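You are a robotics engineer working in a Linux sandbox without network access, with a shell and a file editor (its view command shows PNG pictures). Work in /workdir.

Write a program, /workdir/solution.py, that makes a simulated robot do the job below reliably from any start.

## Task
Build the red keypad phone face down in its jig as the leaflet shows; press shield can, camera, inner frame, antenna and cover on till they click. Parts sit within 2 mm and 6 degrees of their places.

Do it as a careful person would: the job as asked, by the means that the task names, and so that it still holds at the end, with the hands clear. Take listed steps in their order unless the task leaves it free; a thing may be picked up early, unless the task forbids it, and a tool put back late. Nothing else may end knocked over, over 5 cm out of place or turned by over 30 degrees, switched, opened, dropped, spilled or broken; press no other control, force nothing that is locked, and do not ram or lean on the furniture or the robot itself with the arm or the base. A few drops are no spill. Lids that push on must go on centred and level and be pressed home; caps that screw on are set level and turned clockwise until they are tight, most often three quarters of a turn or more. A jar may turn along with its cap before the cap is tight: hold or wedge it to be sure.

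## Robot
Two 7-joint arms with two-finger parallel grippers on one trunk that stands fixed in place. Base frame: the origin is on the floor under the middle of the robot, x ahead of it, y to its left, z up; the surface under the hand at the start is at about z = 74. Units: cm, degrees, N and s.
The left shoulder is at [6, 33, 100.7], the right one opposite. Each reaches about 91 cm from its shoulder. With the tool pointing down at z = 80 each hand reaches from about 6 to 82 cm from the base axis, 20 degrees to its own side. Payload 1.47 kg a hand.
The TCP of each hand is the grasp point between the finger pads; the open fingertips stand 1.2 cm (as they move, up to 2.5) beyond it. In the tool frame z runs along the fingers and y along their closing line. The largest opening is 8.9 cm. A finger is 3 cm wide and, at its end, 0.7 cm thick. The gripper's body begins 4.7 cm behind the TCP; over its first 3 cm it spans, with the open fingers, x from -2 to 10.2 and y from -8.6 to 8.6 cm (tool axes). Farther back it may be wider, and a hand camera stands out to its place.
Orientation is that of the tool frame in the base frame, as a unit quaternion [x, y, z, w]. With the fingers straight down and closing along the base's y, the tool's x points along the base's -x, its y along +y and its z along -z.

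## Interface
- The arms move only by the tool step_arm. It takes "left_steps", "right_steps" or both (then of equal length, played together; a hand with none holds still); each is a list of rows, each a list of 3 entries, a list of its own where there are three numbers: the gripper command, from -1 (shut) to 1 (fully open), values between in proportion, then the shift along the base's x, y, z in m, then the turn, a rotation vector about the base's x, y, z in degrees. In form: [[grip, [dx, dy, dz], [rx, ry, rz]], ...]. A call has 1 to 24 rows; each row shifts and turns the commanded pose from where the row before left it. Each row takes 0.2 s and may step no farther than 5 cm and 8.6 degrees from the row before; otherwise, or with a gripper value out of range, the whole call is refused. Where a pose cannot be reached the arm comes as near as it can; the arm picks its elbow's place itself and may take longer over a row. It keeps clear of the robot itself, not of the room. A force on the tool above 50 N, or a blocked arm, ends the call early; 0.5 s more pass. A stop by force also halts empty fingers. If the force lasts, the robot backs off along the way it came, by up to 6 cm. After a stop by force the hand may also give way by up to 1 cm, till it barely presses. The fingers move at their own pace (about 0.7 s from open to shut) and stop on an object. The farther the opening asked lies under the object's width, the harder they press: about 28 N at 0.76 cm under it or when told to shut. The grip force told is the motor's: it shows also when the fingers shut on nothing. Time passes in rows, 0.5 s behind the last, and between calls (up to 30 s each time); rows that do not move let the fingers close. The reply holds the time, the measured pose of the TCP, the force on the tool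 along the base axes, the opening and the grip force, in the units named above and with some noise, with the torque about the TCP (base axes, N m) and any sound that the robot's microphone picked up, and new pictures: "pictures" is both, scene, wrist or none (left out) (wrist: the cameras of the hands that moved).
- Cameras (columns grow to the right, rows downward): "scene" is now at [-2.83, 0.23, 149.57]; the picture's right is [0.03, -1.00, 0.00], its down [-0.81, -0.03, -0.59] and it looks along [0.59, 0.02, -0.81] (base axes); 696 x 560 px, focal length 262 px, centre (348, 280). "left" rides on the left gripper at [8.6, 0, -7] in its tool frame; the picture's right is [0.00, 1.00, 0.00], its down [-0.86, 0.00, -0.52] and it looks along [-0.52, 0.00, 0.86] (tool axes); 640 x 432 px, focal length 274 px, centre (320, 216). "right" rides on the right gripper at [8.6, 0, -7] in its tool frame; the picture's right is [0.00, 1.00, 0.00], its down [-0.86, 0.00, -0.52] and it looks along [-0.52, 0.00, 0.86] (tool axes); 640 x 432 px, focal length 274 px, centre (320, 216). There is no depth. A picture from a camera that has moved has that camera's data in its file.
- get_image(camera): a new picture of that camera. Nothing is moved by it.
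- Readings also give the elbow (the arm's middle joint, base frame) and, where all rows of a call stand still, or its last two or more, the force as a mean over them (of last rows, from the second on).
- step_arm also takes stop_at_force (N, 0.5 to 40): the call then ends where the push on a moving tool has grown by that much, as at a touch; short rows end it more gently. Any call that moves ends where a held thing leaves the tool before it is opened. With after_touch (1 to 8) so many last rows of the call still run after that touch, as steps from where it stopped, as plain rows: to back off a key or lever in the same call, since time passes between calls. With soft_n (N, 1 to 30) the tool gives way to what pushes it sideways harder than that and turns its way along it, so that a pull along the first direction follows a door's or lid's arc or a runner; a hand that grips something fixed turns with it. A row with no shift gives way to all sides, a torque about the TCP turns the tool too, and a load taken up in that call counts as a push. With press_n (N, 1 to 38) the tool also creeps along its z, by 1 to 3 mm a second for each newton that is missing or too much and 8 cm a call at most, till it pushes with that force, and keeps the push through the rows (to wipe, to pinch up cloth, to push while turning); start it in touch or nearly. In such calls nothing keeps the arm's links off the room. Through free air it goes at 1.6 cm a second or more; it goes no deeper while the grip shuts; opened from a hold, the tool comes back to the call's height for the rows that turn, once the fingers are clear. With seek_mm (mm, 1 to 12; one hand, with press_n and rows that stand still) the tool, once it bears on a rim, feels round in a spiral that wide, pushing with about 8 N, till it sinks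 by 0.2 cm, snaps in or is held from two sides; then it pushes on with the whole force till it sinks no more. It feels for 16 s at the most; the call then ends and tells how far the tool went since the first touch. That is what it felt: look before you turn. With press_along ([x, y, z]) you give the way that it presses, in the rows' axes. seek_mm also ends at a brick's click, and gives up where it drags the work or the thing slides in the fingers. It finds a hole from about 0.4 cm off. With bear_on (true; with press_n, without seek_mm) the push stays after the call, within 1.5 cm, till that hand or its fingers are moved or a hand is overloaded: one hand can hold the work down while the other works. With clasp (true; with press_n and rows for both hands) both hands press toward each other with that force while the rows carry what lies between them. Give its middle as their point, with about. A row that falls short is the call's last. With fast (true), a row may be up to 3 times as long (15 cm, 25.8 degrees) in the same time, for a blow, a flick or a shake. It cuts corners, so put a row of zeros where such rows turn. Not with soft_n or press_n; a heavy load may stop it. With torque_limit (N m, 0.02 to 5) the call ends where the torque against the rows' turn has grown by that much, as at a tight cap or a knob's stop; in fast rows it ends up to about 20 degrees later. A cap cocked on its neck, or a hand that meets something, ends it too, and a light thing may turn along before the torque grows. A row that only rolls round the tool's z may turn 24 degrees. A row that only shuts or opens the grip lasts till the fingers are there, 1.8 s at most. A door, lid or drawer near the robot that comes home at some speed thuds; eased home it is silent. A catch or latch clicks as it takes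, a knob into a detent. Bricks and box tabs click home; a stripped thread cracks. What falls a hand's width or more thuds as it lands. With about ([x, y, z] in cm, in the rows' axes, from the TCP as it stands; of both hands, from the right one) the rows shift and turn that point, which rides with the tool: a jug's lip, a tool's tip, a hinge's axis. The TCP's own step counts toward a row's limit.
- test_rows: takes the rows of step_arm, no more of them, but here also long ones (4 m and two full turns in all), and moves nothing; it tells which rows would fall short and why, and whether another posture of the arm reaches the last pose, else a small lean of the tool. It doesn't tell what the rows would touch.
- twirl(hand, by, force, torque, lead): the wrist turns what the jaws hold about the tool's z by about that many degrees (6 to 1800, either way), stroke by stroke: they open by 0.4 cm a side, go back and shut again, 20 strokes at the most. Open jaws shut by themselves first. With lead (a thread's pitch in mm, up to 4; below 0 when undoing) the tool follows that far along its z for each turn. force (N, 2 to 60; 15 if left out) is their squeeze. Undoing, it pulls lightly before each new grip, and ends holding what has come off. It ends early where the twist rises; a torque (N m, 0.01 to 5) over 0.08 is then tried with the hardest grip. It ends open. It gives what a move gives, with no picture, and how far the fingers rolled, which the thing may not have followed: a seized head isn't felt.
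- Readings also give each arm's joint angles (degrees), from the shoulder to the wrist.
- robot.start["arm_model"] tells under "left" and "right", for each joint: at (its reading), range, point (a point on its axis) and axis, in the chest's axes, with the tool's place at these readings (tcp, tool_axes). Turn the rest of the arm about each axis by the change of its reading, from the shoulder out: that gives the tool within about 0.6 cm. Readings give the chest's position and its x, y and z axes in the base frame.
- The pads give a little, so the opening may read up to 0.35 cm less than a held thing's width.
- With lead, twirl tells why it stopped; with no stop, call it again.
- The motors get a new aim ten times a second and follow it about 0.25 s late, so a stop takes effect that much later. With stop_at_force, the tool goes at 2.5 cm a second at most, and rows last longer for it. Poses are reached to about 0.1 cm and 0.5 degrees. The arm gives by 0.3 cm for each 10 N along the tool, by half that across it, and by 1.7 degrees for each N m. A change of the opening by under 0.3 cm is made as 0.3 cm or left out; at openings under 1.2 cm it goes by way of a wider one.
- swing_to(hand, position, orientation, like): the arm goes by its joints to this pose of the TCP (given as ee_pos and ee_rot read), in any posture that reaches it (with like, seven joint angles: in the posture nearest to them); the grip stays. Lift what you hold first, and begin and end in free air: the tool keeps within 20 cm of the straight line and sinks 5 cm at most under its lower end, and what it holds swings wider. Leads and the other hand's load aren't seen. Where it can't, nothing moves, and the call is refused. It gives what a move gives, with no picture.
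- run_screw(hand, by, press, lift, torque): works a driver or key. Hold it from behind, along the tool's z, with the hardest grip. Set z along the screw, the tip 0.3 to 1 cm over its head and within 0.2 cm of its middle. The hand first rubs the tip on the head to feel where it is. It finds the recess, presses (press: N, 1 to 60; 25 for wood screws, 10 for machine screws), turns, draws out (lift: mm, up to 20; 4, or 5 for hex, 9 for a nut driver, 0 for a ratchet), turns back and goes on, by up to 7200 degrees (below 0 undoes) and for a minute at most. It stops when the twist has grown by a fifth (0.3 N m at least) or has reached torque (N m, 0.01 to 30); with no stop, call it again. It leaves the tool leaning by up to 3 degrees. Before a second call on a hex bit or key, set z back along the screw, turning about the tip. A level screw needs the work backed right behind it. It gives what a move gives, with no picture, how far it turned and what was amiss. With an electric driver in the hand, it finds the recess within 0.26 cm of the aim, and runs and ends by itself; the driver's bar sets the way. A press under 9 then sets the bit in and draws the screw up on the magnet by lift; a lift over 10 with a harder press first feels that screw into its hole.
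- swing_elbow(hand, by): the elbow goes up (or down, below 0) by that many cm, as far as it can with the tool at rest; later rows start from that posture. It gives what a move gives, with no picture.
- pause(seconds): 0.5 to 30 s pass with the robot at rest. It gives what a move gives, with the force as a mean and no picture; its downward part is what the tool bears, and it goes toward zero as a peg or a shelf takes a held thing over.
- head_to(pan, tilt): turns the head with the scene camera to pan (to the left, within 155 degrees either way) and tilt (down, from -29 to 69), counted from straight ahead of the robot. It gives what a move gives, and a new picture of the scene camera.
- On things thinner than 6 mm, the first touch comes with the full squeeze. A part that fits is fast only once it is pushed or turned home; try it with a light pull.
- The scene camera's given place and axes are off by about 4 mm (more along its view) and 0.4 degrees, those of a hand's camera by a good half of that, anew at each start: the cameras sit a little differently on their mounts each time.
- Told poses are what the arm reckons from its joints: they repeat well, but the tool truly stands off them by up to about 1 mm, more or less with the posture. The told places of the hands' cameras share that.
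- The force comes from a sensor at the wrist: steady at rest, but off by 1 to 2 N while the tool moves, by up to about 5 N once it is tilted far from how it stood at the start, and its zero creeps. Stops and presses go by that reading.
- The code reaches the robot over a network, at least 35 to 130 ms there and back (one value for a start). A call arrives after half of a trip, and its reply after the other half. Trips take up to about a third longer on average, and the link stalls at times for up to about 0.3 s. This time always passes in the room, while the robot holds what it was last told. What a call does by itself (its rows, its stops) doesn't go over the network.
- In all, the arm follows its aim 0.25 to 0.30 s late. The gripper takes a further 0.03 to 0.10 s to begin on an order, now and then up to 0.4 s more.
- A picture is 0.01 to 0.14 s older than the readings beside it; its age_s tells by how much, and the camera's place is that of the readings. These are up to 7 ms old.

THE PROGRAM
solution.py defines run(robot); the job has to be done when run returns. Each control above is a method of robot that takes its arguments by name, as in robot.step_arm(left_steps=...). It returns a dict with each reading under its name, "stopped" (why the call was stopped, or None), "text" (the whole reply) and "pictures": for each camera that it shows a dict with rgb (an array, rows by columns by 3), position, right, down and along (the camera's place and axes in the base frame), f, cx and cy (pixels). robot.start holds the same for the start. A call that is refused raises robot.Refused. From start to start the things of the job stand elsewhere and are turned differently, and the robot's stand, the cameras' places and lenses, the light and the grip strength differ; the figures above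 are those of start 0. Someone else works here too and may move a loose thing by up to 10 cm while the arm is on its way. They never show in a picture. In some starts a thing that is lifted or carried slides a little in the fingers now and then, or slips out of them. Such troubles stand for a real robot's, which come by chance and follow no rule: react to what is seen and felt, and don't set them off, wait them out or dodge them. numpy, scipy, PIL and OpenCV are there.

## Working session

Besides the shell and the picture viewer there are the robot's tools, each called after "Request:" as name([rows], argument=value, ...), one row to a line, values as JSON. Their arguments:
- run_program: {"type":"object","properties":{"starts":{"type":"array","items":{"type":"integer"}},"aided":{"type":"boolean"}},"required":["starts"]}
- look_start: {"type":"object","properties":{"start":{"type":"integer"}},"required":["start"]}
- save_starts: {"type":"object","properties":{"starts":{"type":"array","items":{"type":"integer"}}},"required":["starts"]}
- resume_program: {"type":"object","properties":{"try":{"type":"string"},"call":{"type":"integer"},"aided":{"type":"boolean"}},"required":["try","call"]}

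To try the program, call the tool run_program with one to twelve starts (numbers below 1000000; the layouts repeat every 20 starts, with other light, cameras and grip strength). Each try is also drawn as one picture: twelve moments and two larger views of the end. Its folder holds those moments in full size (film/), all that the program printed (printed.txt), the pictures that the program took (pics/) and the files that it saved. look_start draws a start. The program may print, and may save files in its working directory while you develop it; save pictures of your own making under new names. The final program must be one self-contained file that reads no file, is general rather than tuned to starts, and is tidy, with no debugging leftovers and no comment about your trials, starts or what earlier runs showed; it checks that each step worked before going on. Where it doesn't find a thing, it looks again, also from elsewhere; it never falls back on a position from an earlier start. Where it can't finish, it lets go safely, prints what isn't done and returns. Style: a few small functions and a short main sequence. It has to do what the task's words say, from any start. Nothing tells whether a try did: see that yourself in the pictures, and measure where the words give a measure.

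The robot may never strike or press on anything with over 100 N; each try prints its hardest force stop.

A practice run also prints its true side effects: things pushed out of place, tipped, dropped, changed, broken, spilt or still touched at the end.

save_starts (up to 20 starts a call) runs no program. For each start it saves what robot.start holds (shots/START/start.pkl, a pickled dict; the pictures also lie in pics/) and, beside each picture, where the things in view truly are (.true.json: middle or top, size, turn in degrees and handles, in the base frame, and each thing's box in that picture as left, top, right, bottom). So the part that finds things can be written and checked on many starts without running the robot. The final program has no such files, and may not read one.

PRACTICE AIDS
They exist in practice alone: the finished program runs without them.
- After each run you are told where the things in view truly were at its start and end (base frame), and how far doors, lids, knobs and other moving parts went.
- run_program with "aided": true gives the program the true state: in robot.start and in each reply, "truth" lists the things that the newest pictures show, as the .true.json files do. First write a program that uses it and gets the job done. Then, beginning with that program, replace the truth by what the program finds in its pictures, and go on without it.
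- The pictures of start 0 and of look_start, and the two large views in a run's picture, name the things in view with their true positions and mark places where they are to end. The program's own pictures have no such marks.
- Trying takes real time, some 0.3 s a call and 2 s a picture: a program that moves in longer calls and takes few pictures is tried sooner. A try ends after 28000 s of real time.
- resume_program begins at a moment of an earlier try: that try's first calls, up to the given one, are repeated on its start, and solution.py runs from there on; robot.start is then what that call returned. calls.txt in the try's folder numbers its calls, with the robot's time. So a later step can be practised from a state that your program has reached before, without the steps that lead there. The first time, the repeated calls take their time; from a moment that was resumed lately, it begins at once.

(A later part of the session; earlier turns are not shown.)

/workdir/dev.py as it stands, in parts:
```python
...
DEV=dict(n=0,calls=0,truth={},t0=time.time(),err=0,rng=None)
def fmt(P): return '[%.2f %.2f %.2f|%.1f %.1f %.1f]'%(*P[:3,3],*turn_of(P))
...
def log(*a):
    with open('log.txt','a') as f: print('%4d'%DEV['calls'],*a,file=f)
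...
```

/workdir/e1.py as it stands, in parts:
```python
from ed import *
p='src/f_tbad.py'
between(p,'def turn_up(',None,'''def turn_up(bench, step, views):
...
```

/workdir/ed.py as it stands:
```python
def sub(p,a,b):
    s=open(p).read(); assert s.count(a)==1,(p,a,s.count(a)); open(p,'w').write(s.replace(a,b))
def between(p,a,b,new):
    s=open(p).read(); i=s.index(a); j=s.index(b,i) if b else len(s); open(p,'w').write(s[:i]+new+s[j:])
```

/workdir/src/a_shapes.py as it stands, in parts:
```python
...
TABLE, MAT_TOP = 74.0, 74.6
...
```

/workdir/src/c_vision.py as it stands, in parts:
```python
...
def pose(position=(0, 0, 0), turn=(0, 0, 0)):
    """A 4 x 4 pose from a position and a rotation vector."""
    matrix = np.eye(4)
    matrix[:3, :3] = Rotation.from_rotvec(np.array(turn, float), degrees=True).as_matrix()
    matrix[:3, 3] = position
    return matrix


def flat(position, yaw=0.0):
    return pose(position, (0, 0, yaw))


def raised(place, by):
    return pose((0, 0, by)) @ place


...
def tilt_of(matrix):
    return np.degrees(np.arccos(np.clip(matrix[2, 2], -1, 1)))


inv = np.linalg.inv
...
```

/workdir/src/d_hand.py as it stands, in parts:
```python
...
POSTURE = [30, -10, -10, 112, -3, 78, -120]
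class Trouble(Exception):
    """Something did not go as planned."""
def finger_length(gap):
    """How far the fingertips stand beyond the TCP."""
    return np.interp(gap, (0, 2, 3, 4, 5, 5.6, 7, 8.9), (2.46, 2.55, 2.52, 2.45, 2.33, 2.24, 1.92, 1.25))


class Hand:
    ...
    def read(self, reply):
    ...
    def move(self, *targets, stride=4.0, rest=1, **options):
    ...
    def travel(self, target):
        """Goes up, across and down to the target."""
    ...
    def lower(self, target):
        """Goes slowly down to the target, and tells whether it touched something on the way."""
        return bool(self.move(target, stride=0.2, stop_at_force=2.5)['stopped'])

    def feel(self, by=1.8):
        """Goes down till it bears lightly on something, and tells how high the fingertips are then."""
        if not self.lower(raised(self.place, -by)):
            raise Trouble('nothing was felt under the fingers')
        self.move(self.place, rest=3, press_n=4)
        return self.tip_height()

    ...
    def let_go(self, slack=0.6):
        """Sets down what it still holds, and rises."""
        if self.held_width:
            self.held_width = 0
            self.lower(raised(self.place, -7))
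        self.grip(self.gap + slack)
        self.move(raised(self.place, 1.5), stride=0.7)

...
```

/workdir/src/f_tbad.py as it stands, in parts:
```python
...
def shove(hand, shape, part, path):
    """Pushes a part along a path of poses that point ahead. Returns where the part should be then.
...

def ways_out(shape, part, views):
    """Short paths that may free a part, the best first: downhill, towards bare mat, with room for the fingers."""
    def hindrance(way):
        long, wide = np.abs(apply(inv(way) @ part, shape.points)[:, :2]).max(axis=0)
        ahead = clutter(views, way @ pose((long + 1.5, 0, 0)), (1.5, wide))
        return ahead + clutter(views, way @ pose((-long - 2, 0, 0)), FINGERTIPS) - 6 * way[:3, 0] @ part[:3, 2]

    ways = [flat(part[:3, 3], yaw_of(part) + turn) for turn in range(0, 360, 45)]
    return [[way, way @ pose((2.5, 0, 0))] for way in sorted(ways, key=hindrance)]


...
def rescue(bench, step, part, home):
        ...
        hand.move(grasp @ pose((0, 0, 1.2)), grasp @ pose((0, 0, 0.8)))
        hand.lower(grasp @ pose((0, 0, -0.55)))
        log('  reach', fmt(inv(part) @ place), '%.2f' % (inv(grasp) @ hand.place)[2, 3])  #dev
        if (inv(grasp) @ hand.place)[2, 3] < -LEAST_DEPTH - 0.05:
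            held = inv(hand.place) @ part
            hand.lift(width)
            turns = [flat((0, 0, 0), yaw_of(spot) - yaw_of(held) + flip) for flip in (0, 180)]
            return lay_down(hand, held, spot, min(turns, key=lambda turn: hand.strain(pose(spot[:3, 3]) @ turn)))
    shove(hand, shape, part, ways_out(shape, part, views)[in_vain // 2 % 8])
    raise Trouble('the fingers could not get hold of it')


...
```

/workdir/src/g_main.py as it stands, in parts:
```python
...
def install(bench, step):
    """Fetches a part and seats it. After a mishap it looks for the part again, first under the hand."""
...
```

```bash
cd /workdir && for s in 0 15; do echo "=== $s"; cut -c1-190 runs/061_start$s/log.txt | tail -n 14; tail -n 12 runs/061_start$s/printed.txt | cut -c1-300; done; echo; cut -c1-170 runs/061_start6/log.txt | grep -n -A40 "===== earpiece" | head -70
```

```text
=== 0
 394 OK sim card
 394 ===== cover 1439
 400 found left [49.87 25.18 76.01|0.3 0.1 170.8] t0 1.00 T[49.9, 25.2, 75.4] y171 t0 [74.6, 76.1]
 411 gap 5.6 5.58
 414 DROP [-1.   -2.68  0.  ]
 414 TROUBLE dropped
 426 found right [53.55 -9.92 76.91|19.8 -0.0 -0.1] t19 0.90 T[53.6, -9.7, 76.2] y0 t19 [74.6, 77.9]
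 433   reach [-5.79 0.00 0.00|-0.0 0.0 0.0] -0.55
 437 gap 5.6 5.58
 438    lay at [-13.80 -3.00 0.79|0.0 0.0 -0.0]
 447 found right [40.15 -8.84 76.07|0.2 -0.3 0.1] t0 0.96 T[40.2, -8.9, 75.4] y0 t0 [74.6, 76.1]
 460 gap 5.6 5.58
 461    lay at [-4.08 31.07 0.68|0.3 0.1 170.7]
 462    SHORT [-0.20 -0.74 0.05|0.1 0.1 -0.2]
    self.read(self.robot.swing_to(hand=self.side, position=list(target[:3, 3]), orientation=list(quaternion),
              ~~~~~~~~~~~~~~~~~~~^^^^^^^^^^^^^^^^^^^^^^^^^^^^^^^^^^^^^^^^^^^^^^^^^^^^^^^^^^^^^^^^^^^^^^^^^^^^
                                  like=POSTURE))
                                  ^^^^^^^^^^^^^
  File "solution.py", line 1404, in call
    r=getattr(self.robot,name)(**k); DEV['calls']+=1
    return self._answer()
           ~~~~~~~~~~~~^^
Refused: it found no way there; nothing moved
=== 15
  29 cal right [59.07 -6.03 75.35|0.0 0.0 0.1] 0.79 [0.31 0.09 -0.01|-0.3 0.2 0.1]
  29 cal right [59.07 -6.03 75.35|0.0 0.0 0.1] 0.79 [0.31 0.09 -0.01|-0.3 0.2 0.1]
  29 cal right [59.07 -6.03 75.35|0.0 0.0 0.1] 0.78 [0.32 0.09 -0.01|-0.3 0.2 0.1]
  45 cal left [58.99 -5.98 75.32|0.0 0.0 0.0] 0.86 [0.09 -0.02 0.43|-0.2 -0.2 0.2]
  45 cal left [58.99 -5.98 75.32|0.0 0.0 -0.0] 0.86 [0.10 -0.03 0.43|-0.2 -0.3 0.2]
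  45 cal left [58.99 -5.98 75.32|0.0 0.0 -0.0] 0.86 [0.10 -0.03 0.43|-0.2 -0.3 0.2]
  45 cal left [58.99 -5.98 75.32|0.0 0.0 -0.0] 0.86 [0.10 -0.03 0.43|-0.2 -0.3 0.2]
  45 ===== earpiece 138
  51 found right [57.10 -24.48 75.55|0.0 0.0 0.3] t0 0.63 T[57.0, -24.5, 75.5] y0 t0 [75.3, 75.7]
  65 gap 1.6 1.59
  68 DROP [4.41 3.32 0.  ]
  68 TROUBLE dropped
  78 found right [63.84 -1.80 75.31|-16.1 38.6 102.6] t36 0.62 T[63.8, -1.9, 75.2] y-76 t47 [74.6, 75.9]
  83    SHORT [0.12 -1.63 0.49|1.3 -1.5 5.1]
    self.read(self.robot.swing_to(hand=self.side, position=list(target[:3, 3]), orientation=list(quaternion),
              ~~~~~~~~~~~~~~~~~~~^^^^^^^^^^^^^^^^^^^^^^^^^^^^^^^^^^^^^^^^^^^^^^^^^^^^^^^^^^^^^^^^^^^^^^^^^^^^
                                  like=POSTURE))
                                  ^^^^^^^^^^^^^
  File "solution.py", line 1404, in call
    r=getattr(self.robot,name)(**k); DEV['calls']+=1
    return self._answer()
           ~~~~~~~~~~~~^^
Refused: it found no way there; nothing moved

35: 194 ===== earpiece 539
36- 198 found right [42.08 -19.51 75.65|0.0 0.0 -0.4] t0 0.77 T[42.0, -19.5, 75.5] y0 t0 [75.3, 75.7]
37- 214 gap 1.6 1.59
38- 217 DROP [2.9  2.26 0.  ]
39- 217 TROUBLE dropped
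40- 227 found right [47.44 -1.82 75.75|0.0 0.0 32.9] t0 0.81 T[47.4, -1.8, 75.6] y-147 t0 [75.4, 75.8]
41- 234   reach [-0.00 -0.00 0.00|0.0 0.0 0.0] 0.01
42- 237   reach [-0.00 -0.00 0.00|0.0 0.0 90.0] 0.06
43- 240   reach [-0.60 -0.00 0.00|0.0 0.0 0.0] 0.03
44- 243   reach [0.60 -0.00 0.00|0.0 0.0 0.0] 0.04
45- 246   reach [0.00 -0.60 0.00|0.0 0.0 90.0] 0.05
46- 248 SHOVE [3.38 -0.79 0.37|0.0 0.0 77.9] [2.50 0.00 0.00|0.0 0.0 0.0] True 0.42
47- 250    shoved [-0.03 -0.12 0.49|0.1 -0.1 -0.0]
48- 251 TROUBLE the fingers could not get hold of it
49- 261 found right [47.48 -1.81 75.72|0.0 0.0 32.9] t0 0.83 T[47.4, -1.8, 75.6] y-147 t0 [75.4, 75.8]
50- 263 SHOVE [3.41 -0.78 0.34|0.0 0.0 77.9] [2.50 0.00 0.00|0.0 0.0 0.0] True 0.45
51- 265    shoved [-0.08 -0.03 0.53|0.0 -0.2 0.0]
52- 266 TROUBLE the fingers could not get hold of it
53- 276 found right [47.47 -1.84 75.78|0.0 0.0 32.9] t0 0.82 T[47.4, -1.8, 75.6] y-147 t0 [75.4, 75.8]
54- 283   reach [0.00 0.00 0.00|0.0 0.0 90.0] 0.03
55- 286   reach [-0.60 0.00 0.00|0.0 0.0 -0.0] -0.02
56- 289   reach [0.60 0.00 0.00|0.0 0.0 -0.0] -0.01
57- 292   reach [0.00 -0.60 0.00|0.0 0.0 90.0] 0.04
58- 295   reach [0.00 0.60 0.00|0.0 0.0 90.0] -0.18
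59- 297 SHOVE [3.40 -0.81 0.41|0.0 0.0 122.9] [2.50 0.00 0.00|0.0 0.0 -0.0] True 0.41
60- 299    shoved [0.02 0.04 0.49|0.1 -0.1 -0.1]
61- 300 TROUBLE the fingers could not get hold of it
62- 310 found right [47.48 -1.81 75.73|0.0 0.0 32.9] t0 0.83 T[47.4, -1.8, 75.6] y-147 t0 [75.4, 75.8]
63- 312 SHOVE [3.41 -0.78 0.35|0.0 0.0 122.9] [2.50 0.00 0.00|0.0 0.0 0.0] True 0.46
64- 314    shoved [0.06 0.07 0.54|0.1 0.1 0.2]
65- 315 TROUBLE the fingers could not get hold of it
66- 325 found right [47.45 -1.84 75.79|0.0 0.0 32.7] t0 0.86 T[47.4, -1.8, 75.6] y-147 t0 [75.4, 75.8]
67- 332   reach [-0.60 0.00 0.00|0.0 0.0 0.0] -0.03
68- 335   reach [0.60 0.00 0.00|0.0 0.0 0.0] -0.01
69- 338   reach [-0.00 -0.60 0.00|0.0 0.0 90.0] 0.00
70- 341   reach [0.00 0.60 0.00|0.0 0.0 90.0] -0.08
71- 344   reach [-1.20 0.00 0.00|0.0 0.0 0.0] -0.01
72- 346 SHOVE [3.39 -0.81 0.41|-0.0 -0.0 -102.3] [2.50 0.00 0.00|0.0 0.0 -0.0] True 0.40
73- 348    shoved [-0.00 0.08 0.50|0.2 0.0 0.1]
74- 349 TROUBLE the fingers could not get hold of it
75- 359 found right [47.47 -1.90 75.75|0.0 0.0 32.9] t0 0.81 T[47.4, -1.9, 75.6] y-147 t0 [75.4, 75.8]
```

```bash
cd /workdir && cat chaos4.py; cat dev.py | head -120
```

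```text
class Done(Exception): pass
CH=dict(dropped=True,home={},real=True)
_pick,_aim,_find,_lies=pick,aim,find,lies_at_seat
def pick(bench,step,part):
    CH['home'].setdefault(step.name,part); return _pick(bench,step,part)
def lies_at_seat(*a): return CH['real'] and _lies(*a)
def find(*a):
    if DEV['calls']>CH.get('limit',1e9): raise TimeoutError
    return _find(*a)
def aim(bench,step,held):
    hand=bench.active; rng=DEV['rng']
    if CH['real']: return _aim(bench,step,held)
    if CH['dropped']:
        spot=CH['home'][step.name]
        turns=[flat((0,0,0),yaw_of(spot)-yaw_of(held)+f) for f in (0,180)]
        lay_down(hand,held,spot,min(turns,key=lambda t:hand.strain(pose(spot[:3,3])@t))); raise Done
    CH['dropped']=True
    size=step.shape.size; side=rng.choice([-1,1])
    at=(rng.uniform(-5,5)*(1 if size[0]<8 else .6),side*rng.uniform(2.2,3.9+size[1]/2),0)
    above=raised(hand.phone@flat(at,rng.uniform(-20,20))@inv(held),rng.uniform(3,4.2))
    hand.travel(above); hand.held_width=0; hand.grip(hand.gap+.8)
    log('DROP',np.array(at))
    raise Trouble('dropped')
def run(robot):
    robot=Spy(robot); bench=Bench(robot); find_phone(bench); S={s.name:s for s in STEPS}; rng=DEV['rng']
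    early=rng.random()<.3
    if early: plan=list(rng.permutation(['keymat','screen','earpiece','main board']))*2
    else:
        log('=====','main board',0); install(bench,S['main board'])
        plan=list(rng.permutation(['inner frame','battery','sim card','cover','shield can','loudspeaker','motor','antenna','inner frame','sim card']))
        for s in STEPS: bench.seats[s.name]=bench.seats[s.base]@flat(s.seat)
    CH['real']=False; bad=set()
    for name in plan:
        if name in bad or DEV['calls']>400: continue
        log('=====',name,round(time.time()-DEV['t0'])); CH['dropped']=False; CH['limit']=min(DEV['calls']+260,560)
        try: install(bench,S[name])
        except Done: log('OK',name)
        except (Trouble,TimeoutError) as e: log('FAILED',name,e,truth(name)); bad.add(name); bench.active.let_go()


import time
np.set_printoptions(precision=2,suppress=True,linewidth=200)
TRUE={'keymat':'white keymat','screen':'small screen','earpiece':'gold earpiece','main board':'green main board','shield can':'shield can','camera':'square camera','sim card':'yellow sim card','motor':'blue vibration motor','inner frame':'grey inner frame','antenna':'orange antenna','loudspeaker':'round loudspeaker','battery':'white battery pack','cover':'red battery cover','shell':'red face shell'}
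DEV=dict(n=0,calls=0,truth={},t0=time.time(),err=0,rng=None)
def fmt(P): return '[%.2f %.2f %.2f|%.1f %.1f %.1f]'%(*P[:3,3],*turn_of(P))
def notes(r): return [l[:70] for l in r['text'].split('\n') if l.startswith(('heard','stopped'))] or ''
def log(*a):
    with open('log.txt','a') as f: print('%4d'%DEV['calls'],*a,file=f)
def truth(name):
    t=DEV['truth'].get(TRUE[name])
    return '' if t is None else 'T%s y%d t%d %s'%(t['centre'],(t['yaw']+270)%360-180,t['tilt'],t['foot_top_z'])
def show(tag,shape,place,views):
    cv2.imwrite('o%04d_%s.jpg'%(DEV['calls'],tag.replace(' ','_')),np.hstack([overlay(shape,place,v,360) for v in views])[...,::-1])
def ERR(step):
    e=DEV['err']
    if not e: return np.eye(4)
    E=flat((*DEV['rng'].uniform(-e,e,2),0)); log('err',fmt(E)); return E
class Spy:
    def __init__(self,robot):
        self.robot=robot; self.start=robot.start; self.Refused=robot.Refused
        DEV['rng']=np.random.default_rng(int(abs(robot.start['left_ee_pos'][0]*1000)))
    def __getattr__(self,name):
        def call(**k):
            r=getattr(self.robot,name)(**k); DEV['calls']+=1
            if r.get('truth') and r.get('pictures'): DEV['truth']={t['name']:t for t in r['truth']}
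            if 'heard' in r['text']: log('   heard',notes(r))
            return r
        return call
def show_route(room,best):
    im=cv2.cvtColor(np.clip(room*120,0,255).astype('u1'),cv2.COLOR_GRAY2BGR); im=cv2.resize(im,None,fx=3,fy=3,interpolation=cv2.INTER_NEAREST)
    for leg,c in zip(best,((0,0,255),(0,160,0))):
        for at in leg[0]: cv2.circle(im,(int((at.real*4+room.shape[1]/2)*3),int((at.imag*4+room.shape[0]/2)*3)),2,c,-1)
    cv2.imwrite('o%04d_route.jpg'%DEV['calls'],im.transpose(1,0,2)[::-1,::-1])
```

```bash
cd /workdir && cat > e2.py <<'EOF'
from ed import *
sub('src/d_hand.py','''        self.read(self.robot.swing_to(hand=self.side, position=list(target[:3, 3]), orientation=list(quaternion),
                                      like=POSTURE))
''','''        try:
            self.read(self.robot.swing_to(hand=self.side, position=list(target[:3, 3]), orientation=list(quaternion),
                                          like=POSTURE))
        except self.robot.Refused as refusal:
            raise Trouble('the arm found no way there') from refusal
''')
sub('src/d_hand.py','''            self.lower(raised(self.place, -7))
''','''            self.lower(raised(self.place, TABLE + 1 - self.place[2, 3]))
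''')
sub('src/f_tbad.py','''def ways_out(''','''def drag_down(hand, card):
    """Draws a card off what it leans on, with the fingertips on its face."""
    downhill = flat(card[:3, 3], np.degrees(np.arctan2(card[1, 2], card[0, 2])))
    hand.opening = 0
    hand.travel(min((downhill @ flat((0.5, 0, finger_length(0) + 1), turn) for turn in (90, -90)), key=hand.strain))
    hand.feel()
    log('DRAG', fmt(inv(downhill) @ hand.place))  #dev
    hand.move(pose(2.2 * downhill[:3, 0]) @ hand.place, stride=0.1, press_n=4)
    log('   dragged', fmt(inv(downhill) @ hand.place))  #dev
    hand.move(raised(hand.place, 1.5), stride=0.7)


def ways_out(''')
sub('src/f_tbad.py','''    shove(hand, shape, part, ways_out(shape, part, views)[in_vain // 2 % 8])
''','''    if step.name == 'sim card' and tilt_of(part) > 6 and in_vain % 2 == 0:
        drag_down(hand, part)
    else:
        shove(hand, shape, part, ways_out(shape, part, views)[in_vain // 2 % 8])
''')
EOF
python e2.py && grep -n "TABLE\b.*=" src/a_shapes.py src/c_*.py | head -3
sed -e "s/^    early=rng.random()<.3/    early=False/" chaos4.py > chaos5.py
python - <<'EOF'
s=open('/workdir/chaos5.py').read()
s=s.replace("log('=====','main board',0); install(bench,S['main board'])\n","bench.seats['main board']=np.eye(4)\n")
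i=s.index("        plan=list(rng.permutation(['inner frame'"); j=s.index("\n",i)
s=s[:i]+"        plan=['sim card']*3"+s[j:]
s=s.replace("side*rng.uniform(2.2,3.9+size[1]/2)","side*rng.uniform(3.4,4.2)")
s=s.replace("DEV['calls']>400","DEV['calls']>130").replace("min(DEV['calls']+260,560)","250")
open('/workdir/chaos5.py','w').write(s)
EOF
tail -n 16 chaos5.py; python build.py g dev.py chaos5.py && python -c "import solution"
```

```text
src/a_shapes.py:16:TABLE, MAT_TOP = 74.0, 74.6
    raise Trouble('dropped')
def run(robot):
    robot=Spy(robot); bench=Bench(robot); find_phone(bench); S={s.name:s for s in STEPS}; rng=DEV['rng']
    early=False
    if early: plan=list(rng.permutation(['keymat','screen','earpiece','main board']))*2
    else:
        bench.seats['main board']=np.eye(4)
        plan=['sim card']*3
        for s in STEPS: bench.seats[s.name]=bench.seats[s.base]@flat(s.seat)
    CH['real']=False; bad=set()
    for name in plan:
        if name in bad or DEV['calls']>130: continue
        log('=====',name,round(time.time()-DEV['t0'])); CH['dropped']=False; CH['limit']=250
        try: install(bench,S[name])
        except Done: log('OK',name)
        except (Trouble,TimeoutError) as e: log('FAILED',name,e,truth(name)); bad.add(name); bench.active.let_go()
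```

Request:
run_program(starts=[0,1,2,3,4,5,6,7,8,9,10,12], aided=true)

```text
start 0: the program ran to its end; ended at 456 s after 255 calls; force stops 0; side effects: none; picture: runs/062_start0/film.png
truly, at the start (base frame, cm): gold earpiece middle [52.0, -24.5, 75.5], turned -90.0 degrees; small screen middle [41.0, 12.5, 75.5], turned -90.0 degrees; white keymat middle [43.0, -16.5, 75.5], turned -90.0 degrees; green main board middle [54.5, 12.5, 75.5], turned -90.0 degrees; blue vibration motor middle [59.0, -24.5, 75.6], turned -90.0 degrees; yellow sim card middle [44.5, -25.0, 75.3], turned -90.0 degrees; round loudspeaker middle [52.0, -16.5, 75.5], turned -90.0 degrees; white battery pack middle [41.0, 4.0, 75.5], turned -90.0 degrees; shield can middle [59.0, -16.5, 75.2], turned -90.0 degrees; square camera middle [66.5, -22.1, 74.8], turned 137.0 degrees; grey inner frame middle [54.5, 4.0, 75.0], turned -90.0 degrees; orange antenna middle [59.0, -32.0, 75.5], turned -90.0 degrees; red battery cover middle [49.9, 25.2, 75.4], turned 81.0 degrees; blue job board middle [50.0, -6.0, 75.9], turned -90.0 degrees; red face shell middle [54.0, -6.0, 75.9], turned -90.0 degrees
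truly, at the end (base frame, cm): gold earpiece middle [52.0, -24.5, 75.5], turned -90.0 degrees; small screen middle [41.0, 12.5, 75.5], turned -90.0 degrees; white keymat middle [43.0, -16.5, 75.5], turned -90.0 degrees; green main board middle [54.5, 12.5, 75.5], turned -90.0 degrees; blue vibration motor middle [59.0, -24.5, 75.6], turned -90.0 degrees; yellow sim card middle [36.3, -0.5, 74.6], turned -91.0 degrees; round loudspeaker middle [52.0, -16.5, 75.5], turned -90.0 degrees; white battery pack middle [41.0, 4.0, 75.5], turned -90.0 degrees; grey inner frame middle [54.6, 4.7, 75.0], turned -96.0 degrees; orange antenna middle [59.0, -32.0, 75.5], turned -90.0 degrees; red battery cover middle [49.9, 25.2, 75.4], turned 81.0 degrees; blue job board middle [50.0, -6.0, 75.9], turned -90.0 degrees; red face shell middle [54.0, -6.0, 75.9], turned -90.0 degrees; white usb lead middle [58.7, 55.3, 74.2]; white wide usb plug middle [56.6, 64.8, 74.4], turned 0.0 degrees; white small usb plug middle [60.8, 64.7, 74.4], turned 0.0 degrees
sim card: dropped
sim card: the fingers missed it
sim card: the fingers could not get hold of it
sim card: the fingers could not get hold of it
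sim card: the fingers could not get hold of it
sim card: the fingers could not get hold of it
sim card: the fingers could not get hold of it
sim card: the fingers could not get hold of it
sim card: the fingers could not get hold of it

start 1: the program ran to its end; ended at 264 s after 158 calls; force stops 0; side effects: none; picture: runs/062_start1/film.png
truly, at the start (base frame, cm): gold earpiece middle [52.0, -19.5, 75.5], turned -90.0 degrees; small screen middle [41.0, 17.5, 75.5], turned -90.0 degrees; white keymat middle [43.0, -11.5, 75.5], turned -90.0 degrees; green main board middle [54.5, 17.5, 75.5], turned -90.0 degrees; blue vibration motor middle [59.0, -19.5, 75.6], turned -90.0 degrees; yellow sim card middle [44.5, -20.0, 75.3], turned -90.0 degrees; round loudspeaker middle [52.0, -11.5, 75.5], turned -90.0 degrees; white battery pack middle [41.0, 9.0, 75.5], turned -90.0 degrees; shield can middle [59.0, -11.5, 75.2], turned -90.0 degrees; square camera middle [56.2, -26.7, 75.0], turned 30.0 degrees; grey inner frame middle [54.5, 9.0, 75.0], turned -90.0 degrees; orange antenna middle [59.0, -27.0, 75.5], turned -90.0 degrees; red battery cover middle [60.8, 29.0, 75.4], turned 78.0 degrees; blue job board middle [50.0, -1.0, 75.9], turned -90.0 degrees; red face shell middle [54.0, -1.0, 75.9], turned -90.0 degrees
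truly, at the end (base frame, cm): gold earpiece middle [52.0, -19.6, 75.5], turned -90.0 degrees; small screen middle [41.0, 17.4, 75.5], turned -90.0 degrees; white keymat middle [43.0, -11.6, 75.5], turned -90.0 degrees; green main board middle [54.5, 17.4, 75.5], turned -90.0 degrees; blue vibration motor middle [59.0, -19.6, 75.6], turned -90.0 degrees; yellow sim card middle [44.5, -19.9, 75.3], turned -90.0 degrees; round loudspeaker middle [52.0, -11.6, 75.5], turned -90.0 degrees; white battery pack middle [41.0, 8.9, 75.5], turned -90.0 degrees; shield can middle [59.0, -11.6, 75.2], turned -90.0 degrees; grey inner frame middle [54.5, 8.9, 75.0], turned -90.0 degrees; red battery cover middle [60.8, 28.9, 75.4], turned 78.0 degrees; blue job board middle [50.0, -1.1, 75.9], turned -90.0 degrees; red face shell middle [54.0, -1.2, 75.9], turned -90.0 degrees; white usb lead middle [58.7, 60.3, 74.2]; white wide usb plug middle [56.6, 69.8, 74.4], turned 0.0 degrees; keypad phone leaflet middle [80.7, -6.4, 87.3], turned -96.0 degrees
sim card: dropped
sim card: the fingers could not get hold of it
sim card: the fingers could not get hold of it

start 2: the program ran to its end; ended at 477 s after 272 calls; force stops 0; side effects: none; picture: runs/062_start2/film.png
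truly, at the start (base frame, cm): gold earpiece middle [47.0, -24.5, 75.5], turned -90.0 degrees; small screen middle [36.0, 12.5, 75.5], turned -90.0 degrees; white keymat middle [38.0, -16.5, 75.5], turned -90.0 degrees; green main board middle [49.5, 12.5, 75.5], turned -90.0 degrees; blue vibration motor middle [54.0, -24.5, 75.6], turned -90.0 degrees; yellow sim card middle [39.5, -25.0, 75.3], turned -90.0 degrees; round loudspeaker middle [47.0, -16.5, 75.5], turned -90.0 degrees; white battery pack middle [36.0, 4.0, 75.5], turned -90.0 degrees; shield can middle [54.0, -16.5, 75.2], turned -90.0 degrees; square camera middle [33.7, -8.9, 75.0], turned -37.0 degrees; grey inner frame middle [49.5, 4.0, 75.0], turned -90.0 degrees; orange antenna middle [54.0, -32.0, 75.5], turned -90.0 degrees; red battery cover middle [46.4, 26.0, 75.4], turned 180.0 degrees; red face shell middle [49.0, -6.0, 75.9], turned -90.0 degrees; blue job board middle [45.0, -6.0, 75.9], turned -90.0 degrees; keypad phone leaflet middle [73.6, 4.4, 87.3], turned -88.0 degrees
truly, at the end (base frame, cm): gold earpiece middle [47.0, -24.5, 75.5], turned -90.0 degrees; small screen middle [36.0, 12.5, 75.5], turned -90.0 degrees; white keymat middle [38.0, -16.5, 75.6], turned -90.0 degrees; green main board middle [49.5, 12.5, 75.6], turned -90.0 degrees; blue vibration motor middle [54.0, -24.5, 75.7], turned -90.0 degrees; round loudspeaker middle [47.0, -16.5, 75.6], turned -90.0 degrees; white battery pack middle [36.0, 4.0, 75.6], turned -90.0 degrees; shield can middle [54.0, -16.5, 75.3], turned -90.0 degrees; square camera middle [33.7, -8.9, 75.0], turned -37.0 degrees; grey inner frame middle [49.5, 4.0, 75.0], turned -90.0 degrees; orange antenna middle [54.0, -32.0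, 75.6], turned -90.0 degrees; red battery cover middle [46.4, 26.0, 75.4], turned 180.0 degrees; red face shell middle [49.0, -6.0, 75.9], turned -90.0 degrees; blue job board middle [45.0, -6.0, 75.9], turned -90.0 degrees; white usb lead middle [53.7, 55.3, 74.2]; white wide usb plug middle [51.6, 64.8, 74.4], turned 0.0 degrees
sim card: dropped
sim card: it was not found
sim card: it was not found
sim card: it was not found
sim card: it was not found

start 3: the program ran to its end; ended at 287 s after 165 calls; force stops 0; side effects: none; picture: runs/062_start3/film.png
truly, at the start (base frame, cm): gold earpiece middle [42.0, -14.5, 75.5], turned -90.0 degrees; small screen middle [31.0, 22.5, 75.5], turned -90.0 degrees; white keymat middle [33.0, -6.5, 75.5], turned -90.0 degrees; green main board middle [44.5, 22.5, 75.5], turned -90.0 degrees; blue vibration motor middle [49.0, -14.5, 75.6], turned -90.0 degrees; yellow sim card middle [34.5, -15.0, 75.3], turned -90.0 degrees; round loudspeaker middle [42.0, -6.5, 75.5], turned -90.0 degrees; white battery pack middle [31.0, 14.0, 75.5], turned -90.0 degrees; shield can middle [49.0, -6.5, 75.2], turned -90.0 degrees; square camera middle [53.6, -9.6, 75.0], turned -133.0 degrees; grey inner frame middle [48.1, 14.5, 75.0], turned -102.0 degrees; orange antenna middle [49.0, -22.0, 75.5], turned -90.0 degrees; red battery cover middle [51.6, 36.4, 75.4], turned 138.0 degrees; red face shell middle [44.0, 4.0, 75.9], turned -90.0 degrees; blue job board middle [40.0, 4.0, 75.9], turned -90.0 degrees; keypad phone leaflet middle [70.9, -0.2, 87.3], turned -94.0 degrees
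truly, at the end (base frame, cm): gold earpiece middle [42.0, -14.5, 75.5], turned -90.0 degrees; small screen middle [31.0, 22.5, 75.5], turned -90.0 degrees; white keymat middle [33.0, -6.5, 75.5], turned -90.0 degrees; green main board middle [44.5, 22.5, 75.5], turned -90.0 degrees; blue vibration motor middle [49.0, -14.5, 75.6], turned -90.0 degrees; yellow sim card middle [34.5, -14.9, 75.3], turned -90.0 degrees; round loudspeaker middle [42.0, -6.5, 75.5], turned -90.0 degrees; white battery pack middle [31.0, 14.0, 75.5], turned -90.0 degrees; shield can middle [49.0, -6.5, 75.2], turned -90.0 degrees; square camera middle [53.6, -9.6, 75.0], turned -133.0 degrees; grey inner frame middle [42.6, 11.8, 75.0], turned -99.0 degrees; orange antenna middle [49.0, -22.0, 75.5], turned -90.0 degrees; red battery cover middle [51.6, 36.4, 75.4], turned 138.0 degrees; blue job board middle [40.0, 4.0, 75.9], turned -90.0 degrees; red face shell middle [44.0, 4.0, 75.9], turned -90.0 degrees; white usb lead middle [48.7, 65.3, 74.2]
sim card: dropped
sim card: the fingers could not get hold of it
sim card: the fingers could not get hold of it

start 4: the program ran to its end; ended at 495 s after 282 calls; force stops 0; side effects: none; picture: runs/062_start4/film.png
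truly, at the start (base frame, cm): gold earpiece middle [42.0, -9.5, 75.5], turned -90.0 degrees; small screen middle [31.0, 27.5, 75.5], turned -90.0 degrees; white keymat middle [33.0, -1.5, 75.5], turned -90.0 degrees; green main board middle [44.5, 27.5, 75.5], turned -90.0 degrees; blue vibration motor middle [49.0, -9.5, 75.6], turned -90.0 degrees; yellow sim card middle [34.5, -10.0, 75.3], turned -90.0 degrees; round loudspeaker middle [42.0, -1.5, 75.5], turned -90.0 degrees; white battery pack middle [31.0, 19.0, 75.5], turned -90.0 degrees; shield can middle [49.0, -1.5, 75.2], turned -90.0 degrees; grey inner frame middle [51.7, 36.6, 75.0], turned -71.0 degrees; orange antenna middle [49.0, -17.0, 75.5], turned -90.0 degrees; red battery cover middle [33.2, 38.1, 75.4], turned -153.0 degrees; red face shell middle [44.0, 9.0, 75.9], turned -90.0 degrees; blue job board middle [40.0, 9.0, 75.9], turned -90.0 degrees; keypad phone leaflet middle [68.8, 6.1, 87.3], turned -91.0 degrees
truly, at the end (base frame, cm): gold earpiece middle [42.0, -9.5, 75.5], turned -90.0 degrees; small screen middle [31.0, 27.5, 75.5], turned -90.0 degrees; white keymat middle [33.0, -1.5, 75.5], turned -90.0 degrees; green main board middle [44.5, 27.5, 75.5], turned -90.0 degrees; blue vibration motor middle [49.0, -9.5, 75.6], turned -90.0 degrees; yellow sim card middle [47.5, 4.6, 75.1], turned -92.0 degrees; round loudspeaker middle [42.0, -1.5, 75.5], turned -90.0 degrees; white battery pack middle [31.0, 19.0, 75.5], turned -90.0 degrees; shield can middle [49.0, -1.5, 75.2], turned -90.0 degrees; grey inner frame middle [51.7, 36.6, 75.0], turned -71.0 degrees; orange antenna middle [49.0, -17.0, 75.5], turned -90.0 degrees; red battery cover middle [33.2, 38.1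, 75.4], turned -153.0 degrees; red face shell middle [44.0, 9.0, 75.9], turned -90.0 degrees; blue job board middle [40.0, 9.0, 75.9], turned -90.0 degrees; keypad phone leaflet middle [68.8, 6.1, 87.3], turned -91.0 degrees
sim card: dropped
sim card: the fingers could not get hold of it
sim card: the fingers could not get hold of it
sim card: the fingers could not get hold of it
sim card: the fingers could not get hold of it
sim card: the fingers could not get hold of it
sim card: the fingers could not get hold of it
sim card: the fingers could not get hold of it
sim card: the fingers could not get hold of it
sim card: the fingers could not get hold of it

start 5: the program ran to its end; ended at 487 s after 257 calls; force stops 0; side effects: none; picture: runs/062_start5/film.png
truly, at the start (base frame, cm): gold earpiece middle [57.0, -24.5, 75.5], turned -90.0 degrees; small screen middle [46.0, 12.5, 75.5], turned -90.0 degrees; white keymat middle [48.0, -16.5, 75.5], turned -90.0 degrees; green main board middle [59.5, 12.5, 75.5], turned -90.0 degrees; blue vibration motor middle [64.0, -24.5, 75.6], turned -90.0 degrees; yellow sim card middle [49.5, -25.0, 75.3], turned -90.0 degrees; round loudspeaker middle [57.0, -16.5, 75.5], turned -90.0 degrees; white battery pack middle [46.0, 4.0, 75.5], turned -90.0 degrees; shield can middle [64.0, -16.5, 75.2], turned -90.0 degrees; square camera middle [43.3, -6.2, 75.0], turned 83.0 degrees; grey inner frame middle [59.5, 4.0, 75.0], turned -90.0 degrees; orange antenna middle [64.0, -32.0, 75.5], turned -90.0 degrees; red battery cover middle [63.8, 28.5, 75.3], turned -179.0 degrees; blue job board middle [55.0, -6.0, 75.9], turned -90.0 degrees; red face shell middle [59.0, -6.0, 75.9], turned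 -90.0 degrees
truly, at the end (base frame, cm): gold earpiece middle [57.0, -24.5, 75.5], turned -90.0 degrees; small screen middle [46.0, 12.5, 75.5], turned -90.0 degrees; white keymat middle [48.0, -16.5, 75.5], turned -90.0 degrees; green main board middle [59.5, 12.5, 75.5], turned -90.0 degrees; blue vibration motor middle [64.0, -24.5, 75.6], turned -90.0 degrees; yellow sim card middle [61.6, -14.1, 74.6], turned 78.0 degrees; round loudspeaker middle [57.0, -16.5, 75.5], turned -90.0 degrees; white battery pack middle [46.0, 4.0, 75.5], turned -90.0 degrees; shield can middle [64.0, -16.2, 75.2], turned -96.0 degrees; square camera middle [43.3, -6.2, 75.0], turned 83.0 degrees; grey inner frame middle [59.5, 4.0, 75.0], turned -90.0 degrees; orange antenna middle [64.0, -32.0, 75.5], turned -90.0 degrees; red battery cover middle [63.8, 28.5, 75.3], turned -179.0 degrees; red face shell middle [59.0, -6.0, 75.9], turned -90.0 degrees; blue job board middle [55.0, -6.0, 75.9], turned -90.0 degrees; keypad phone leaflet middle [85.5, -10.4, 87.3], turned -97.0 degrees
sim card: dropped
sim card: it could not be pushed to the edge of the mat
sim card: it could not be pushed to the edge of the mat
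sim card: the fingers could not get hold of it

start 6: the program ran to its end; ended at 296 s after 185 calls; force stops 0; side effects: none; picture: runs/062_start6/film.png
truly, at the start (base frame, cm): gold earpiece middle [42.0, -19.5, 75.5], turned -90.0 degrees; small screen middle [31.0, 17.5, 75.5], turned -90.0 degrees; white keymat middle [33.0, -11.5, 75.5], turned -90.0 degrees; green main board middle [44.5, 17.5, 75.5], turned -90.0 degrees; blue vibration motor middle [49.0, -19.5, 75.6], turned -90.0 degrees; yellow sim card middle [34.5, -20.0, 75.3], turned -90.0 degrees; round loudspeaker middle [42.0, -11.5, 75.5], turned -90.0 degrees; white battery pack middle [31.0, 9.0, 75.5], turned -90.0 degrees; shield can middle [49.0, -11.5, 75.2], turned -90.0 degrees; grey inner frame middle [44.5, 9.0, 75.0], turned -90.0 degrees; orange antenna middle [49.0, -27.0, 75.5], turned -90.0 degrees; red battery cover middle [49.7, 30.0, 75.4], turned -144.0 degrees; red face shell middle [44.0, -1.0, 75.9], turned -90.0 degrees; blue job board middle [40.0, -1.0, 75.9], turned -90.0 degrees; keypad phone leaflet middle [67.9, -1.2, 87.3], turned -88.0 degrees
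truly, at the end (base frame, cm): gold earpiece middle [42.0, -19.5, 75.5], turned -90.0 degrees; small screen middle [31.0, 17.5, 75.5], turned -90.0 degrees; white keymat middle [33.0, -11.5, 75.5], turned -90.0 degrees; green main board middle [44.5, 17.5, 75.5], turned -90.0 degrees; blue vibration motor middle [49.0, -19.5, 75.6], turned -90.0 degrees; yellow sim card middle [34.5, -20.1, 75.3], turned -90.0 degrees; round loudspeaker middle [42.0, -11.5, 75.5], turned -90.0 degrees; white battery pack middle [31.0, 9.0, 75.5], turned -90.0 degrees; shield can middle [49.0, -11.5, 75.2], turned -90.0 degrees; square camera middle [24.4, 1.8, 75.0], turned -139.0 degrees; grey inner frame middle [44.5, 9.0, 75.0], turned -90.0 degrees; red battery cover middle [49.7, 30.0, 75.4], turned -144.0 degrees; blue job board middle [40.0, -1.0, 75.9], turned -90.0 degrees; red face shell middle [44.0, -1.0, 75.9], turned -90.0 degrees; white usb lead middle [48.7, 60.3, 74.2]; white wide usb plug middle [46.6, 69.7, 74.4], turned 0.0 degrees
sim card: dropped
sim card: dropped

start 7: the program ran to its end; ended at 470 s after 260 calls; force stops 0; side effects: kp shell was pushed out of place; picture: runs/062_start7/film.png
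truly, at the start (base frame, cm): gold earpiece middle [42.0, -14.5, 75.5], turned -90.0 degrees; small screen middle [31.0, 22.5, 75.5], turned -90.0 degrees; white keymat middle [33.0, -6.5, 75.5], turned -90.0 degrees; green main board middle [44.5, 22.5, 75.5], turned -90.0 degrees; blue vibration motor middle [49.0, -14.5, 75.6], turned -90.0 degrees; yellow sim card middle [34.5, -15.0, 75.3], turned -90.0 degrees; round loudspeaker middle [42.0, -6.5, 75.5], turned -90.0 degrees; white battery pack middle [31.0, 14.0, 75.5], turned -90.0 degrees; shield can middle [49.0, -6.5, 75.2], turned -90.0 degrees; grey inner frame middle [48.3, 13.7, 75.0], turned -103.0 degrees; orange antenna middle [49.0, -22.0, 75.5], turned -90.0 degrees; red battery cover middle [44.6, 34.1, 75.4], turned 69.0 degrees; red face shell middle [44.0, 4.0, 75.9], turned -90.0 degrees; keypad phone leaflet middle [70.7, 1.6, 87.3], turned -98.0 degrees; blue job board middle [40.0, 4.0, 75.9], turned -90.0 degrees
truly, at the end (base frame, cm): small screen middle [31.0, 22.5, 75.5], turned -90.0 degrees; white keymat middle [33.0, -6.5, 75.5], turned -90.0 degrees; green main board middle [44.5, 22.9, 75.5], turned -87.0 degrees; blue vibration motor middle [49.0, -14.5, 75.6], turned -90.0 degrees; yellow sim card middle [27.2, 8.5, 74.6], turned -83.0 degrees; round loudspeaker middle [42.0, -6.5, 75.5], turned -90.0 degrees; white battery pack middle [31.0, 14.0, 75.5], turned -90.0 degrees; shield can middle [49.0, -6.5, 75.2], turned -90.0 degrees; grey inner frame middle [48.2, 15.6, 75.0], turned -100.0 degrees; red battery cover middle [44.6, 34.1, 75.4], turned 69.0 degrees; blue job board middle [40.0, 4.0, 75.9], turned -90.0 degrees; red face shell middle [44.1, 18.0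, 76.2], turned -155.0 degrees; keypad phone leaflet middle [70.7, 1.6, 87.3], turned -98.0 degrees
sim card: dropped
sim card: the fingers could not get hold of it
sim card: the fingers could not get hold of it
sim card: the fingers missed it
sim card: the fingers could not get hold of it
sim card: the fingers could not get hold of it
sim card: the fingers could not get hold of it
sim card: the fingers could not get hold of it

start 8: the program ran to its end; ended at 510 s after 282 calls; force stops 0; side effects: none; picture: runs/062_start8/film.png
truly, at the start (base frame, cm): gold earpiece middle [47.0, -24.5, 75.5], turned -90.0 degrees; small screen middle [36.0, 12.5, 75.5], turned -90.0 degrees; white keymat middle [38.0, -16.5, 75.5], turned -90.0 degrees; green main board middle [49.5, 12.5, 75.5], turned -90.0 degrees; blue vibration motor middle [54.0, -24.5, 75.6], turned -90.0 degrees; yellow sim card middle [39.5, -25.0, 75.3], turned -90.0 degrees; round loudspeaker middle [47.0, -16.5, 75.5], turned -90.0 degrees; white battery pack middle [36.0, 4.0, 75.5], turned -90.0 degrees; shield can middle [54.0, -16.5, 75.2], turned -90.0 degrees; grey inner frame middle [49.5, 4.0, 75.0], turned -90.0 degrees; orange antenna middle [54.0, -32.0, 75.5], turned -90.0 degrees; red battery cover middle [54.0, 21.0, 75.4], turned 99.0 degrees; red face shell middle [49.0, -6.0, 75.9], turned -90.0 degrees; blue job board middle [45.0, -6.0, 75.9], turned -90.0 degrees; keypad phone leaflet middle [76.1, 3.5, 87.3], turned -94.0 degrees
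truly, at the end (base frame, cm): gold earpiece middle [47.0, -24.5, 75.5], turned -90.0 degrees; small screen middle [36.0, 12.5, 75.5], turned -90.0 degrees; white keymat middle [38.0, -16.5, 75.5], turned -90.0 degrees; green main board middle [49.5, 12.5, 75.5], turned -90.0 degrees; blue vibration motor middle [54.0, -24.5, 75.6], turned -90.0 degrees; yellow sim card middle [47.8, -10.4, 75.1], turned -105.0 degrees; round loudspeaker middle [47.0, -16.5, 75.5], turned -90.0 degrees; white battery pack middle [36.0, 4.0, 75.5], turned -90.0 degrees; shield can middle [54.0, -16.5, 75.2], turned -90.0 degrees; grey inner frame middle [49.5, 4.0, 75.0], turned -90.0 degrees; orange antenna middle [54.0, -32.0, 75.5], turned -90.0 degrees; red battery cover middle [54.0, 21.0, 75.4], turned 99.0 degrees; red face shell middle [49.0, -6.0, 75.9], turned -90.0 degrees; blue job board middle [45.0, -6.0, 75.9], turned -90.0 degrees; white usb lead middle [53.7, 55.3, 74.2]; white wide usb plug middle [51.6, 64.8, 74.4], turned 0.0 degrees
sim card: dropped
sim card: the fingers could not get hold of it
sim card: the fingers could not get hold of it
sim card: the fingers could not get hold of it
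sim card: the fingers could not get hold of it
sim card: the fingers could not get hold of it
sim card: the fingers could not get hold of it
sim card: the fingers could not get hold of it
sim card: the fingers could not get hold of it
sim card: the fingers could not get hold of it

start 9: the program ran to its end; ended at 502 s after 253 calls; force stops 0; side effects: none; picture: runs/062_start9/film.png
truly, at the start (base frame, cm): gold earpiece middle [42.0, -29.5, 75.5], turned -90.0 degrees; small screen middle [31.0, 7.5, 75.5], turned -90.0 degrees; white keymat middle [33.0, -21.5, 75.5], turned -90.0 degrees; green main board middle [44.5, 7.5, 75.5], turned -90.0 degrees; blue vibration motor middle [49.0, -29.5, 75.6], turned -90.0 degrees; yellow sim card middle [34.5, -30.0, 75.3], turned -90.0 degrees; round loudspeaker middle [42.0, -21.5, 75.5], turned -90.0 degrees; white battery pack middle [31.0, -1.0, 75.5], turned -90.0 degrees; shield can middle [49.0, -21.5, 75.2], turned -90.0 degrees; square camera middle [52.7, -33.5, 75.0], turned -12.0 degrees; grey inner frame middle [47.9, 22.6, 75.0], turned -148.0 degrees; orange antenna middle [49.0, -37.0, 75.5], turned -90.0 degrees; red battery cover middle [32.2, 16.9, 75.4], turned 111.0 degrees; red face shell middle [44.0, -11.0, 75.9], turned -90.0 degrees; blue job board middle [40.0, -11.0, 75.9], turned -90.0 degrees; keypad phone leaflet middle [70.6, -10.8, 87.3], turned -93.0 degrees
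truly, at the end (base frame, cm): gold earpiece middle [42.0, -29.5, 75.5], turned -90.0 degrees; small screen middle [31.0, 7.5, 75.5], turned -90.0 degrees; white keymat middle [33.0, -21.5, 75.5], turned -90.0 degrees; green main board middle [44.5, 7.5, 75.5], turned -90.0 degrees; blue vibration motor middle [49.0, -29.5, 75.6], turned -90.0 degrees; yellow sim card middle [49.1, -16.3, 74.6], turned -40.0 degrees; round loudspeaker middle [42.0, -21.5, 75.5], turned -90.0 degrees; white battery pack middle [31.0, -1.0, 75.5], turned -90.0 degrees; shield can middle [49.0, -21.5, 75.2], turned -90.0 degrees; square camera middle [52.7, -33.5, 75.0], turned -12.0 degrees; grey inner frame middle [47.9, 22.6, 75.0], turned -148.0 degrees; orange antenna middle [49.0, -37.0, 75.5], turned -90.0 degrees; red battery cover middle [32.2, 16.9, 75.4], turned 111.0 degrees; red face shell middle [44.0, -11.0, 75.9], turned -90.0 degrees; blue job board middle [40.0, -11.0, 75.9], turned -90.0 degrees; keypad phone leaflet middle [70.6, -10.8, 87.3], turned -93.0 degrees
sim card: dropped
sim card: the fingers could not get hold of it
sim card: the fingers could not get hold of it
sim card: the fingers could not get hold of it
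sim card: the fingers could not get hold of it
sim card: the fingers could not get hold of it
sim card: the fingers could not get hold of it
sim card: the fingers could not get hold of it
sim card: the fingers could not get hold of it

start 10: the program ran to its end; ended at 468 s after 257 calls; force stops 0; side effects: none; picture: runs/062_start10/film.png
truly, at the start (base frame, cm): gold earpiece middle [42.0, -24.5, 75.5], turned -90.0 degrees; small screen middle [31.0, 12.5, 75.5], turned -90.0 degrees; white keymat middle [33.0, -16.5, 75.5], turned -90.0 degrees; green main board middle [44.5, 12.5, 75.5], turned -90.0 degrees; blue vibration motor middle [49.0, -24.5, 75.6], turned -90.0 degrees; yellow sim card middle [34.5, -25.0, 75.3], turned -90.0 degrees; round loudspeaker middle [42.0, -16.5, 75.5], turned -90.0 degrees; white battery pack middle [31.0, 4.0, 75.5], turned -90.0 degrees; shield can middle [49.0, -16.5, 75.2], turned -90.0 degrees; square camera middle [30.3, -26.4, 75.0], turned -162.0 degrees; grey inner frame middle [44.5, 4.0, 75.0], turned -90.0 degrees; orange antenna middle [49.0, -32.0, 75.5], turned -90.0 degrees; red battery cover middle [35.1, 21.2, 75.4], turned 81.0 degrees; red face shell middle [44.0, -6.0, 75.9], turned -90.0 degrees; blue job board middle [40.0, -6.0, 75.9], turned -90.0 degrees; keypad phone leaflet middle [70.6, 1.1, 87.3], turned -92.0 degrees
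truly, at the end (base frame, cm): small screen middle [31.0, 12.5, 75.5], turned -90.0 degrees; white keymat middle [33.0, -16.5, 75.5], turned -90.0 degrees; green main board middle [44.5, 12.5, 75.5], turned -90.0 degrees; blue vibration motor middle [49.0, -24.5, 75.6], turned -90.0 degrees; yellow sim card middle [42.3, -1.7, 75.1], turned -152.0 degrees; round loudspeaker middle [42.0, -16.5, 75.5], turned -90.0 degrees; white battery pack middle [31.0, 4.0, 75.5], turned -90.0 degrees; shield can middle [49.0, -16.5, 75.2], turned -90.0 degrees; grey inner frame middle [44.5, 4.4, 75.0], turned -91.0 degrees; red battery cover middle [35.1, 21.2, 75.4], turned 81.0 degrees; red face shell middle [44.0, -6.0, 75.9], turned -90.0 degrees; blue job board middle [40.0, -6.0, 75.9], turned -90.0 degrees; white usb lead middle [48.7, 55.3, 74.2]; keypad phone leaflet middle [70.6, 1.1, 87.3], turned -92.0 degrees; white wide usb plug middle [46.6, 64.7, 74.4], turned 0.0 degrees; white small usb plug middle [50.8, 64.7, 74.4], turned 0.0 degrees
sim card: dropped
sim card: dropped
sim card: the fingers could not get hold of it
sim card: the fingers could not get hold of it
sim card: the fingers could not get hold of it
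sim card: the fingers could not get hold of it
sim card: the fingers could not get hold of it

start 12: the program ran to its end; ended at 487 s after 255 calls; force stops 0; side effects: none; picture: runs/062_start12/film.png
truly, at the start (base frame, cm): gold earpiece middle [42.0, -24.5, 75.5], turned -90.0 degrees; small screen middle [31.0, 12.5, 75.5], turned -90.0 degrees; white keymat middle [33.0, -16.5, 75.5], turned -90.0 degrees; green main board middle [44.5, 12.5, 75.5], turned -90.0 degrees; blue vibration motor middle [49.0, -24.5, 75.6], turned -90.0 degrees; yellow sim card middle [34.5, -25.0, 75.3], turned -90.0 degrees; round loudspeaker middle [42.0, -16.5, 75.5], turned -90.0 degrees; white battery pack middle [31.0, 4.0, 75.5], turned -90.0 degrees; shield can middle [49.0, -16.5, 75.2], turned -90.0 degrees; square camera middle [31.3, -28.1, 75.0], turned 76.0 degrees; grey inner frame middle [44.5, 4.0, 75.0], turned -90.0 degrees; orange antenna middle [49.0, -32.0, 75.5], turned -90.0 degrees; red battery cover middle [39.1, 24.9, 75.4], turned -141.0 degrees; red face shell middle [44.0, -6.0, 75.9], turned -90.0 degrees; blue job board middle [40.0, -6.0, 75.9], turned -90.0 degrees; keypad phone leaflet middle [70.7, -11.7, 87.3], turned -90.0 degrees
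truly, at the end (base frame, cm): gold earpiece middle [42.0, -24.5, 75.5], turned -90.0 degrees; small screen middle [31.0, 12.5, 75.5], turned -90.0 degrees; white keymat middle [33.0, -16.5, 75.5], turned -90.0 degrees; green main board middle [44.5, 12.5, 75.5], turned -90.0 degrees; blue vibration motor middle [49.0, -24.5, 75.6], turned -90.0 degrees; yellow sim card middle [43.8, -10.9, 75.0], turned -36.0 degrees; round loudspeaker middle [42.0, -16.5, 75.5], turned -90.0 degrees; white battery pack middle [31.0, 4.0, 75.5], turned -90.0 degrees; shield can middle [49.0, -16.5, 75.2], turned -90.0 degrees; square camera middle [31.3, -28.1, 75.0], turned 76.0 degrees; grey inner frame middle [44.5, 4.0, 75.0], turned -90.0 degrees; orange antenna middle [49.0, -32.0, 75.5], turned -90.0 degrees; red battery cover middle [39.1, 24.9, 75.4], turned -141.0 degrees; red face shell middle [44.0, -6.0, 75.9], turned -90.0 degrees; blue job board middle [40.0, -6.0, 75.9], turned -90.0 degrees; keypad phone leaflet middle [70.7, -11.7, 87.3], turned -90.0 degrees
sim card: dropped
sim card: the fingers could not get hold of it
sim card: the fingers could not get hold of it
sim card: the fingers could not get hold of it
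sim card: the fingers could not get hold of it
sim card: the fingers could not get hold of it
sim card: the fingers could not get hold of it
sim card: the fingers could not get hold of it
sim card: the fingers could not get hold of it
```

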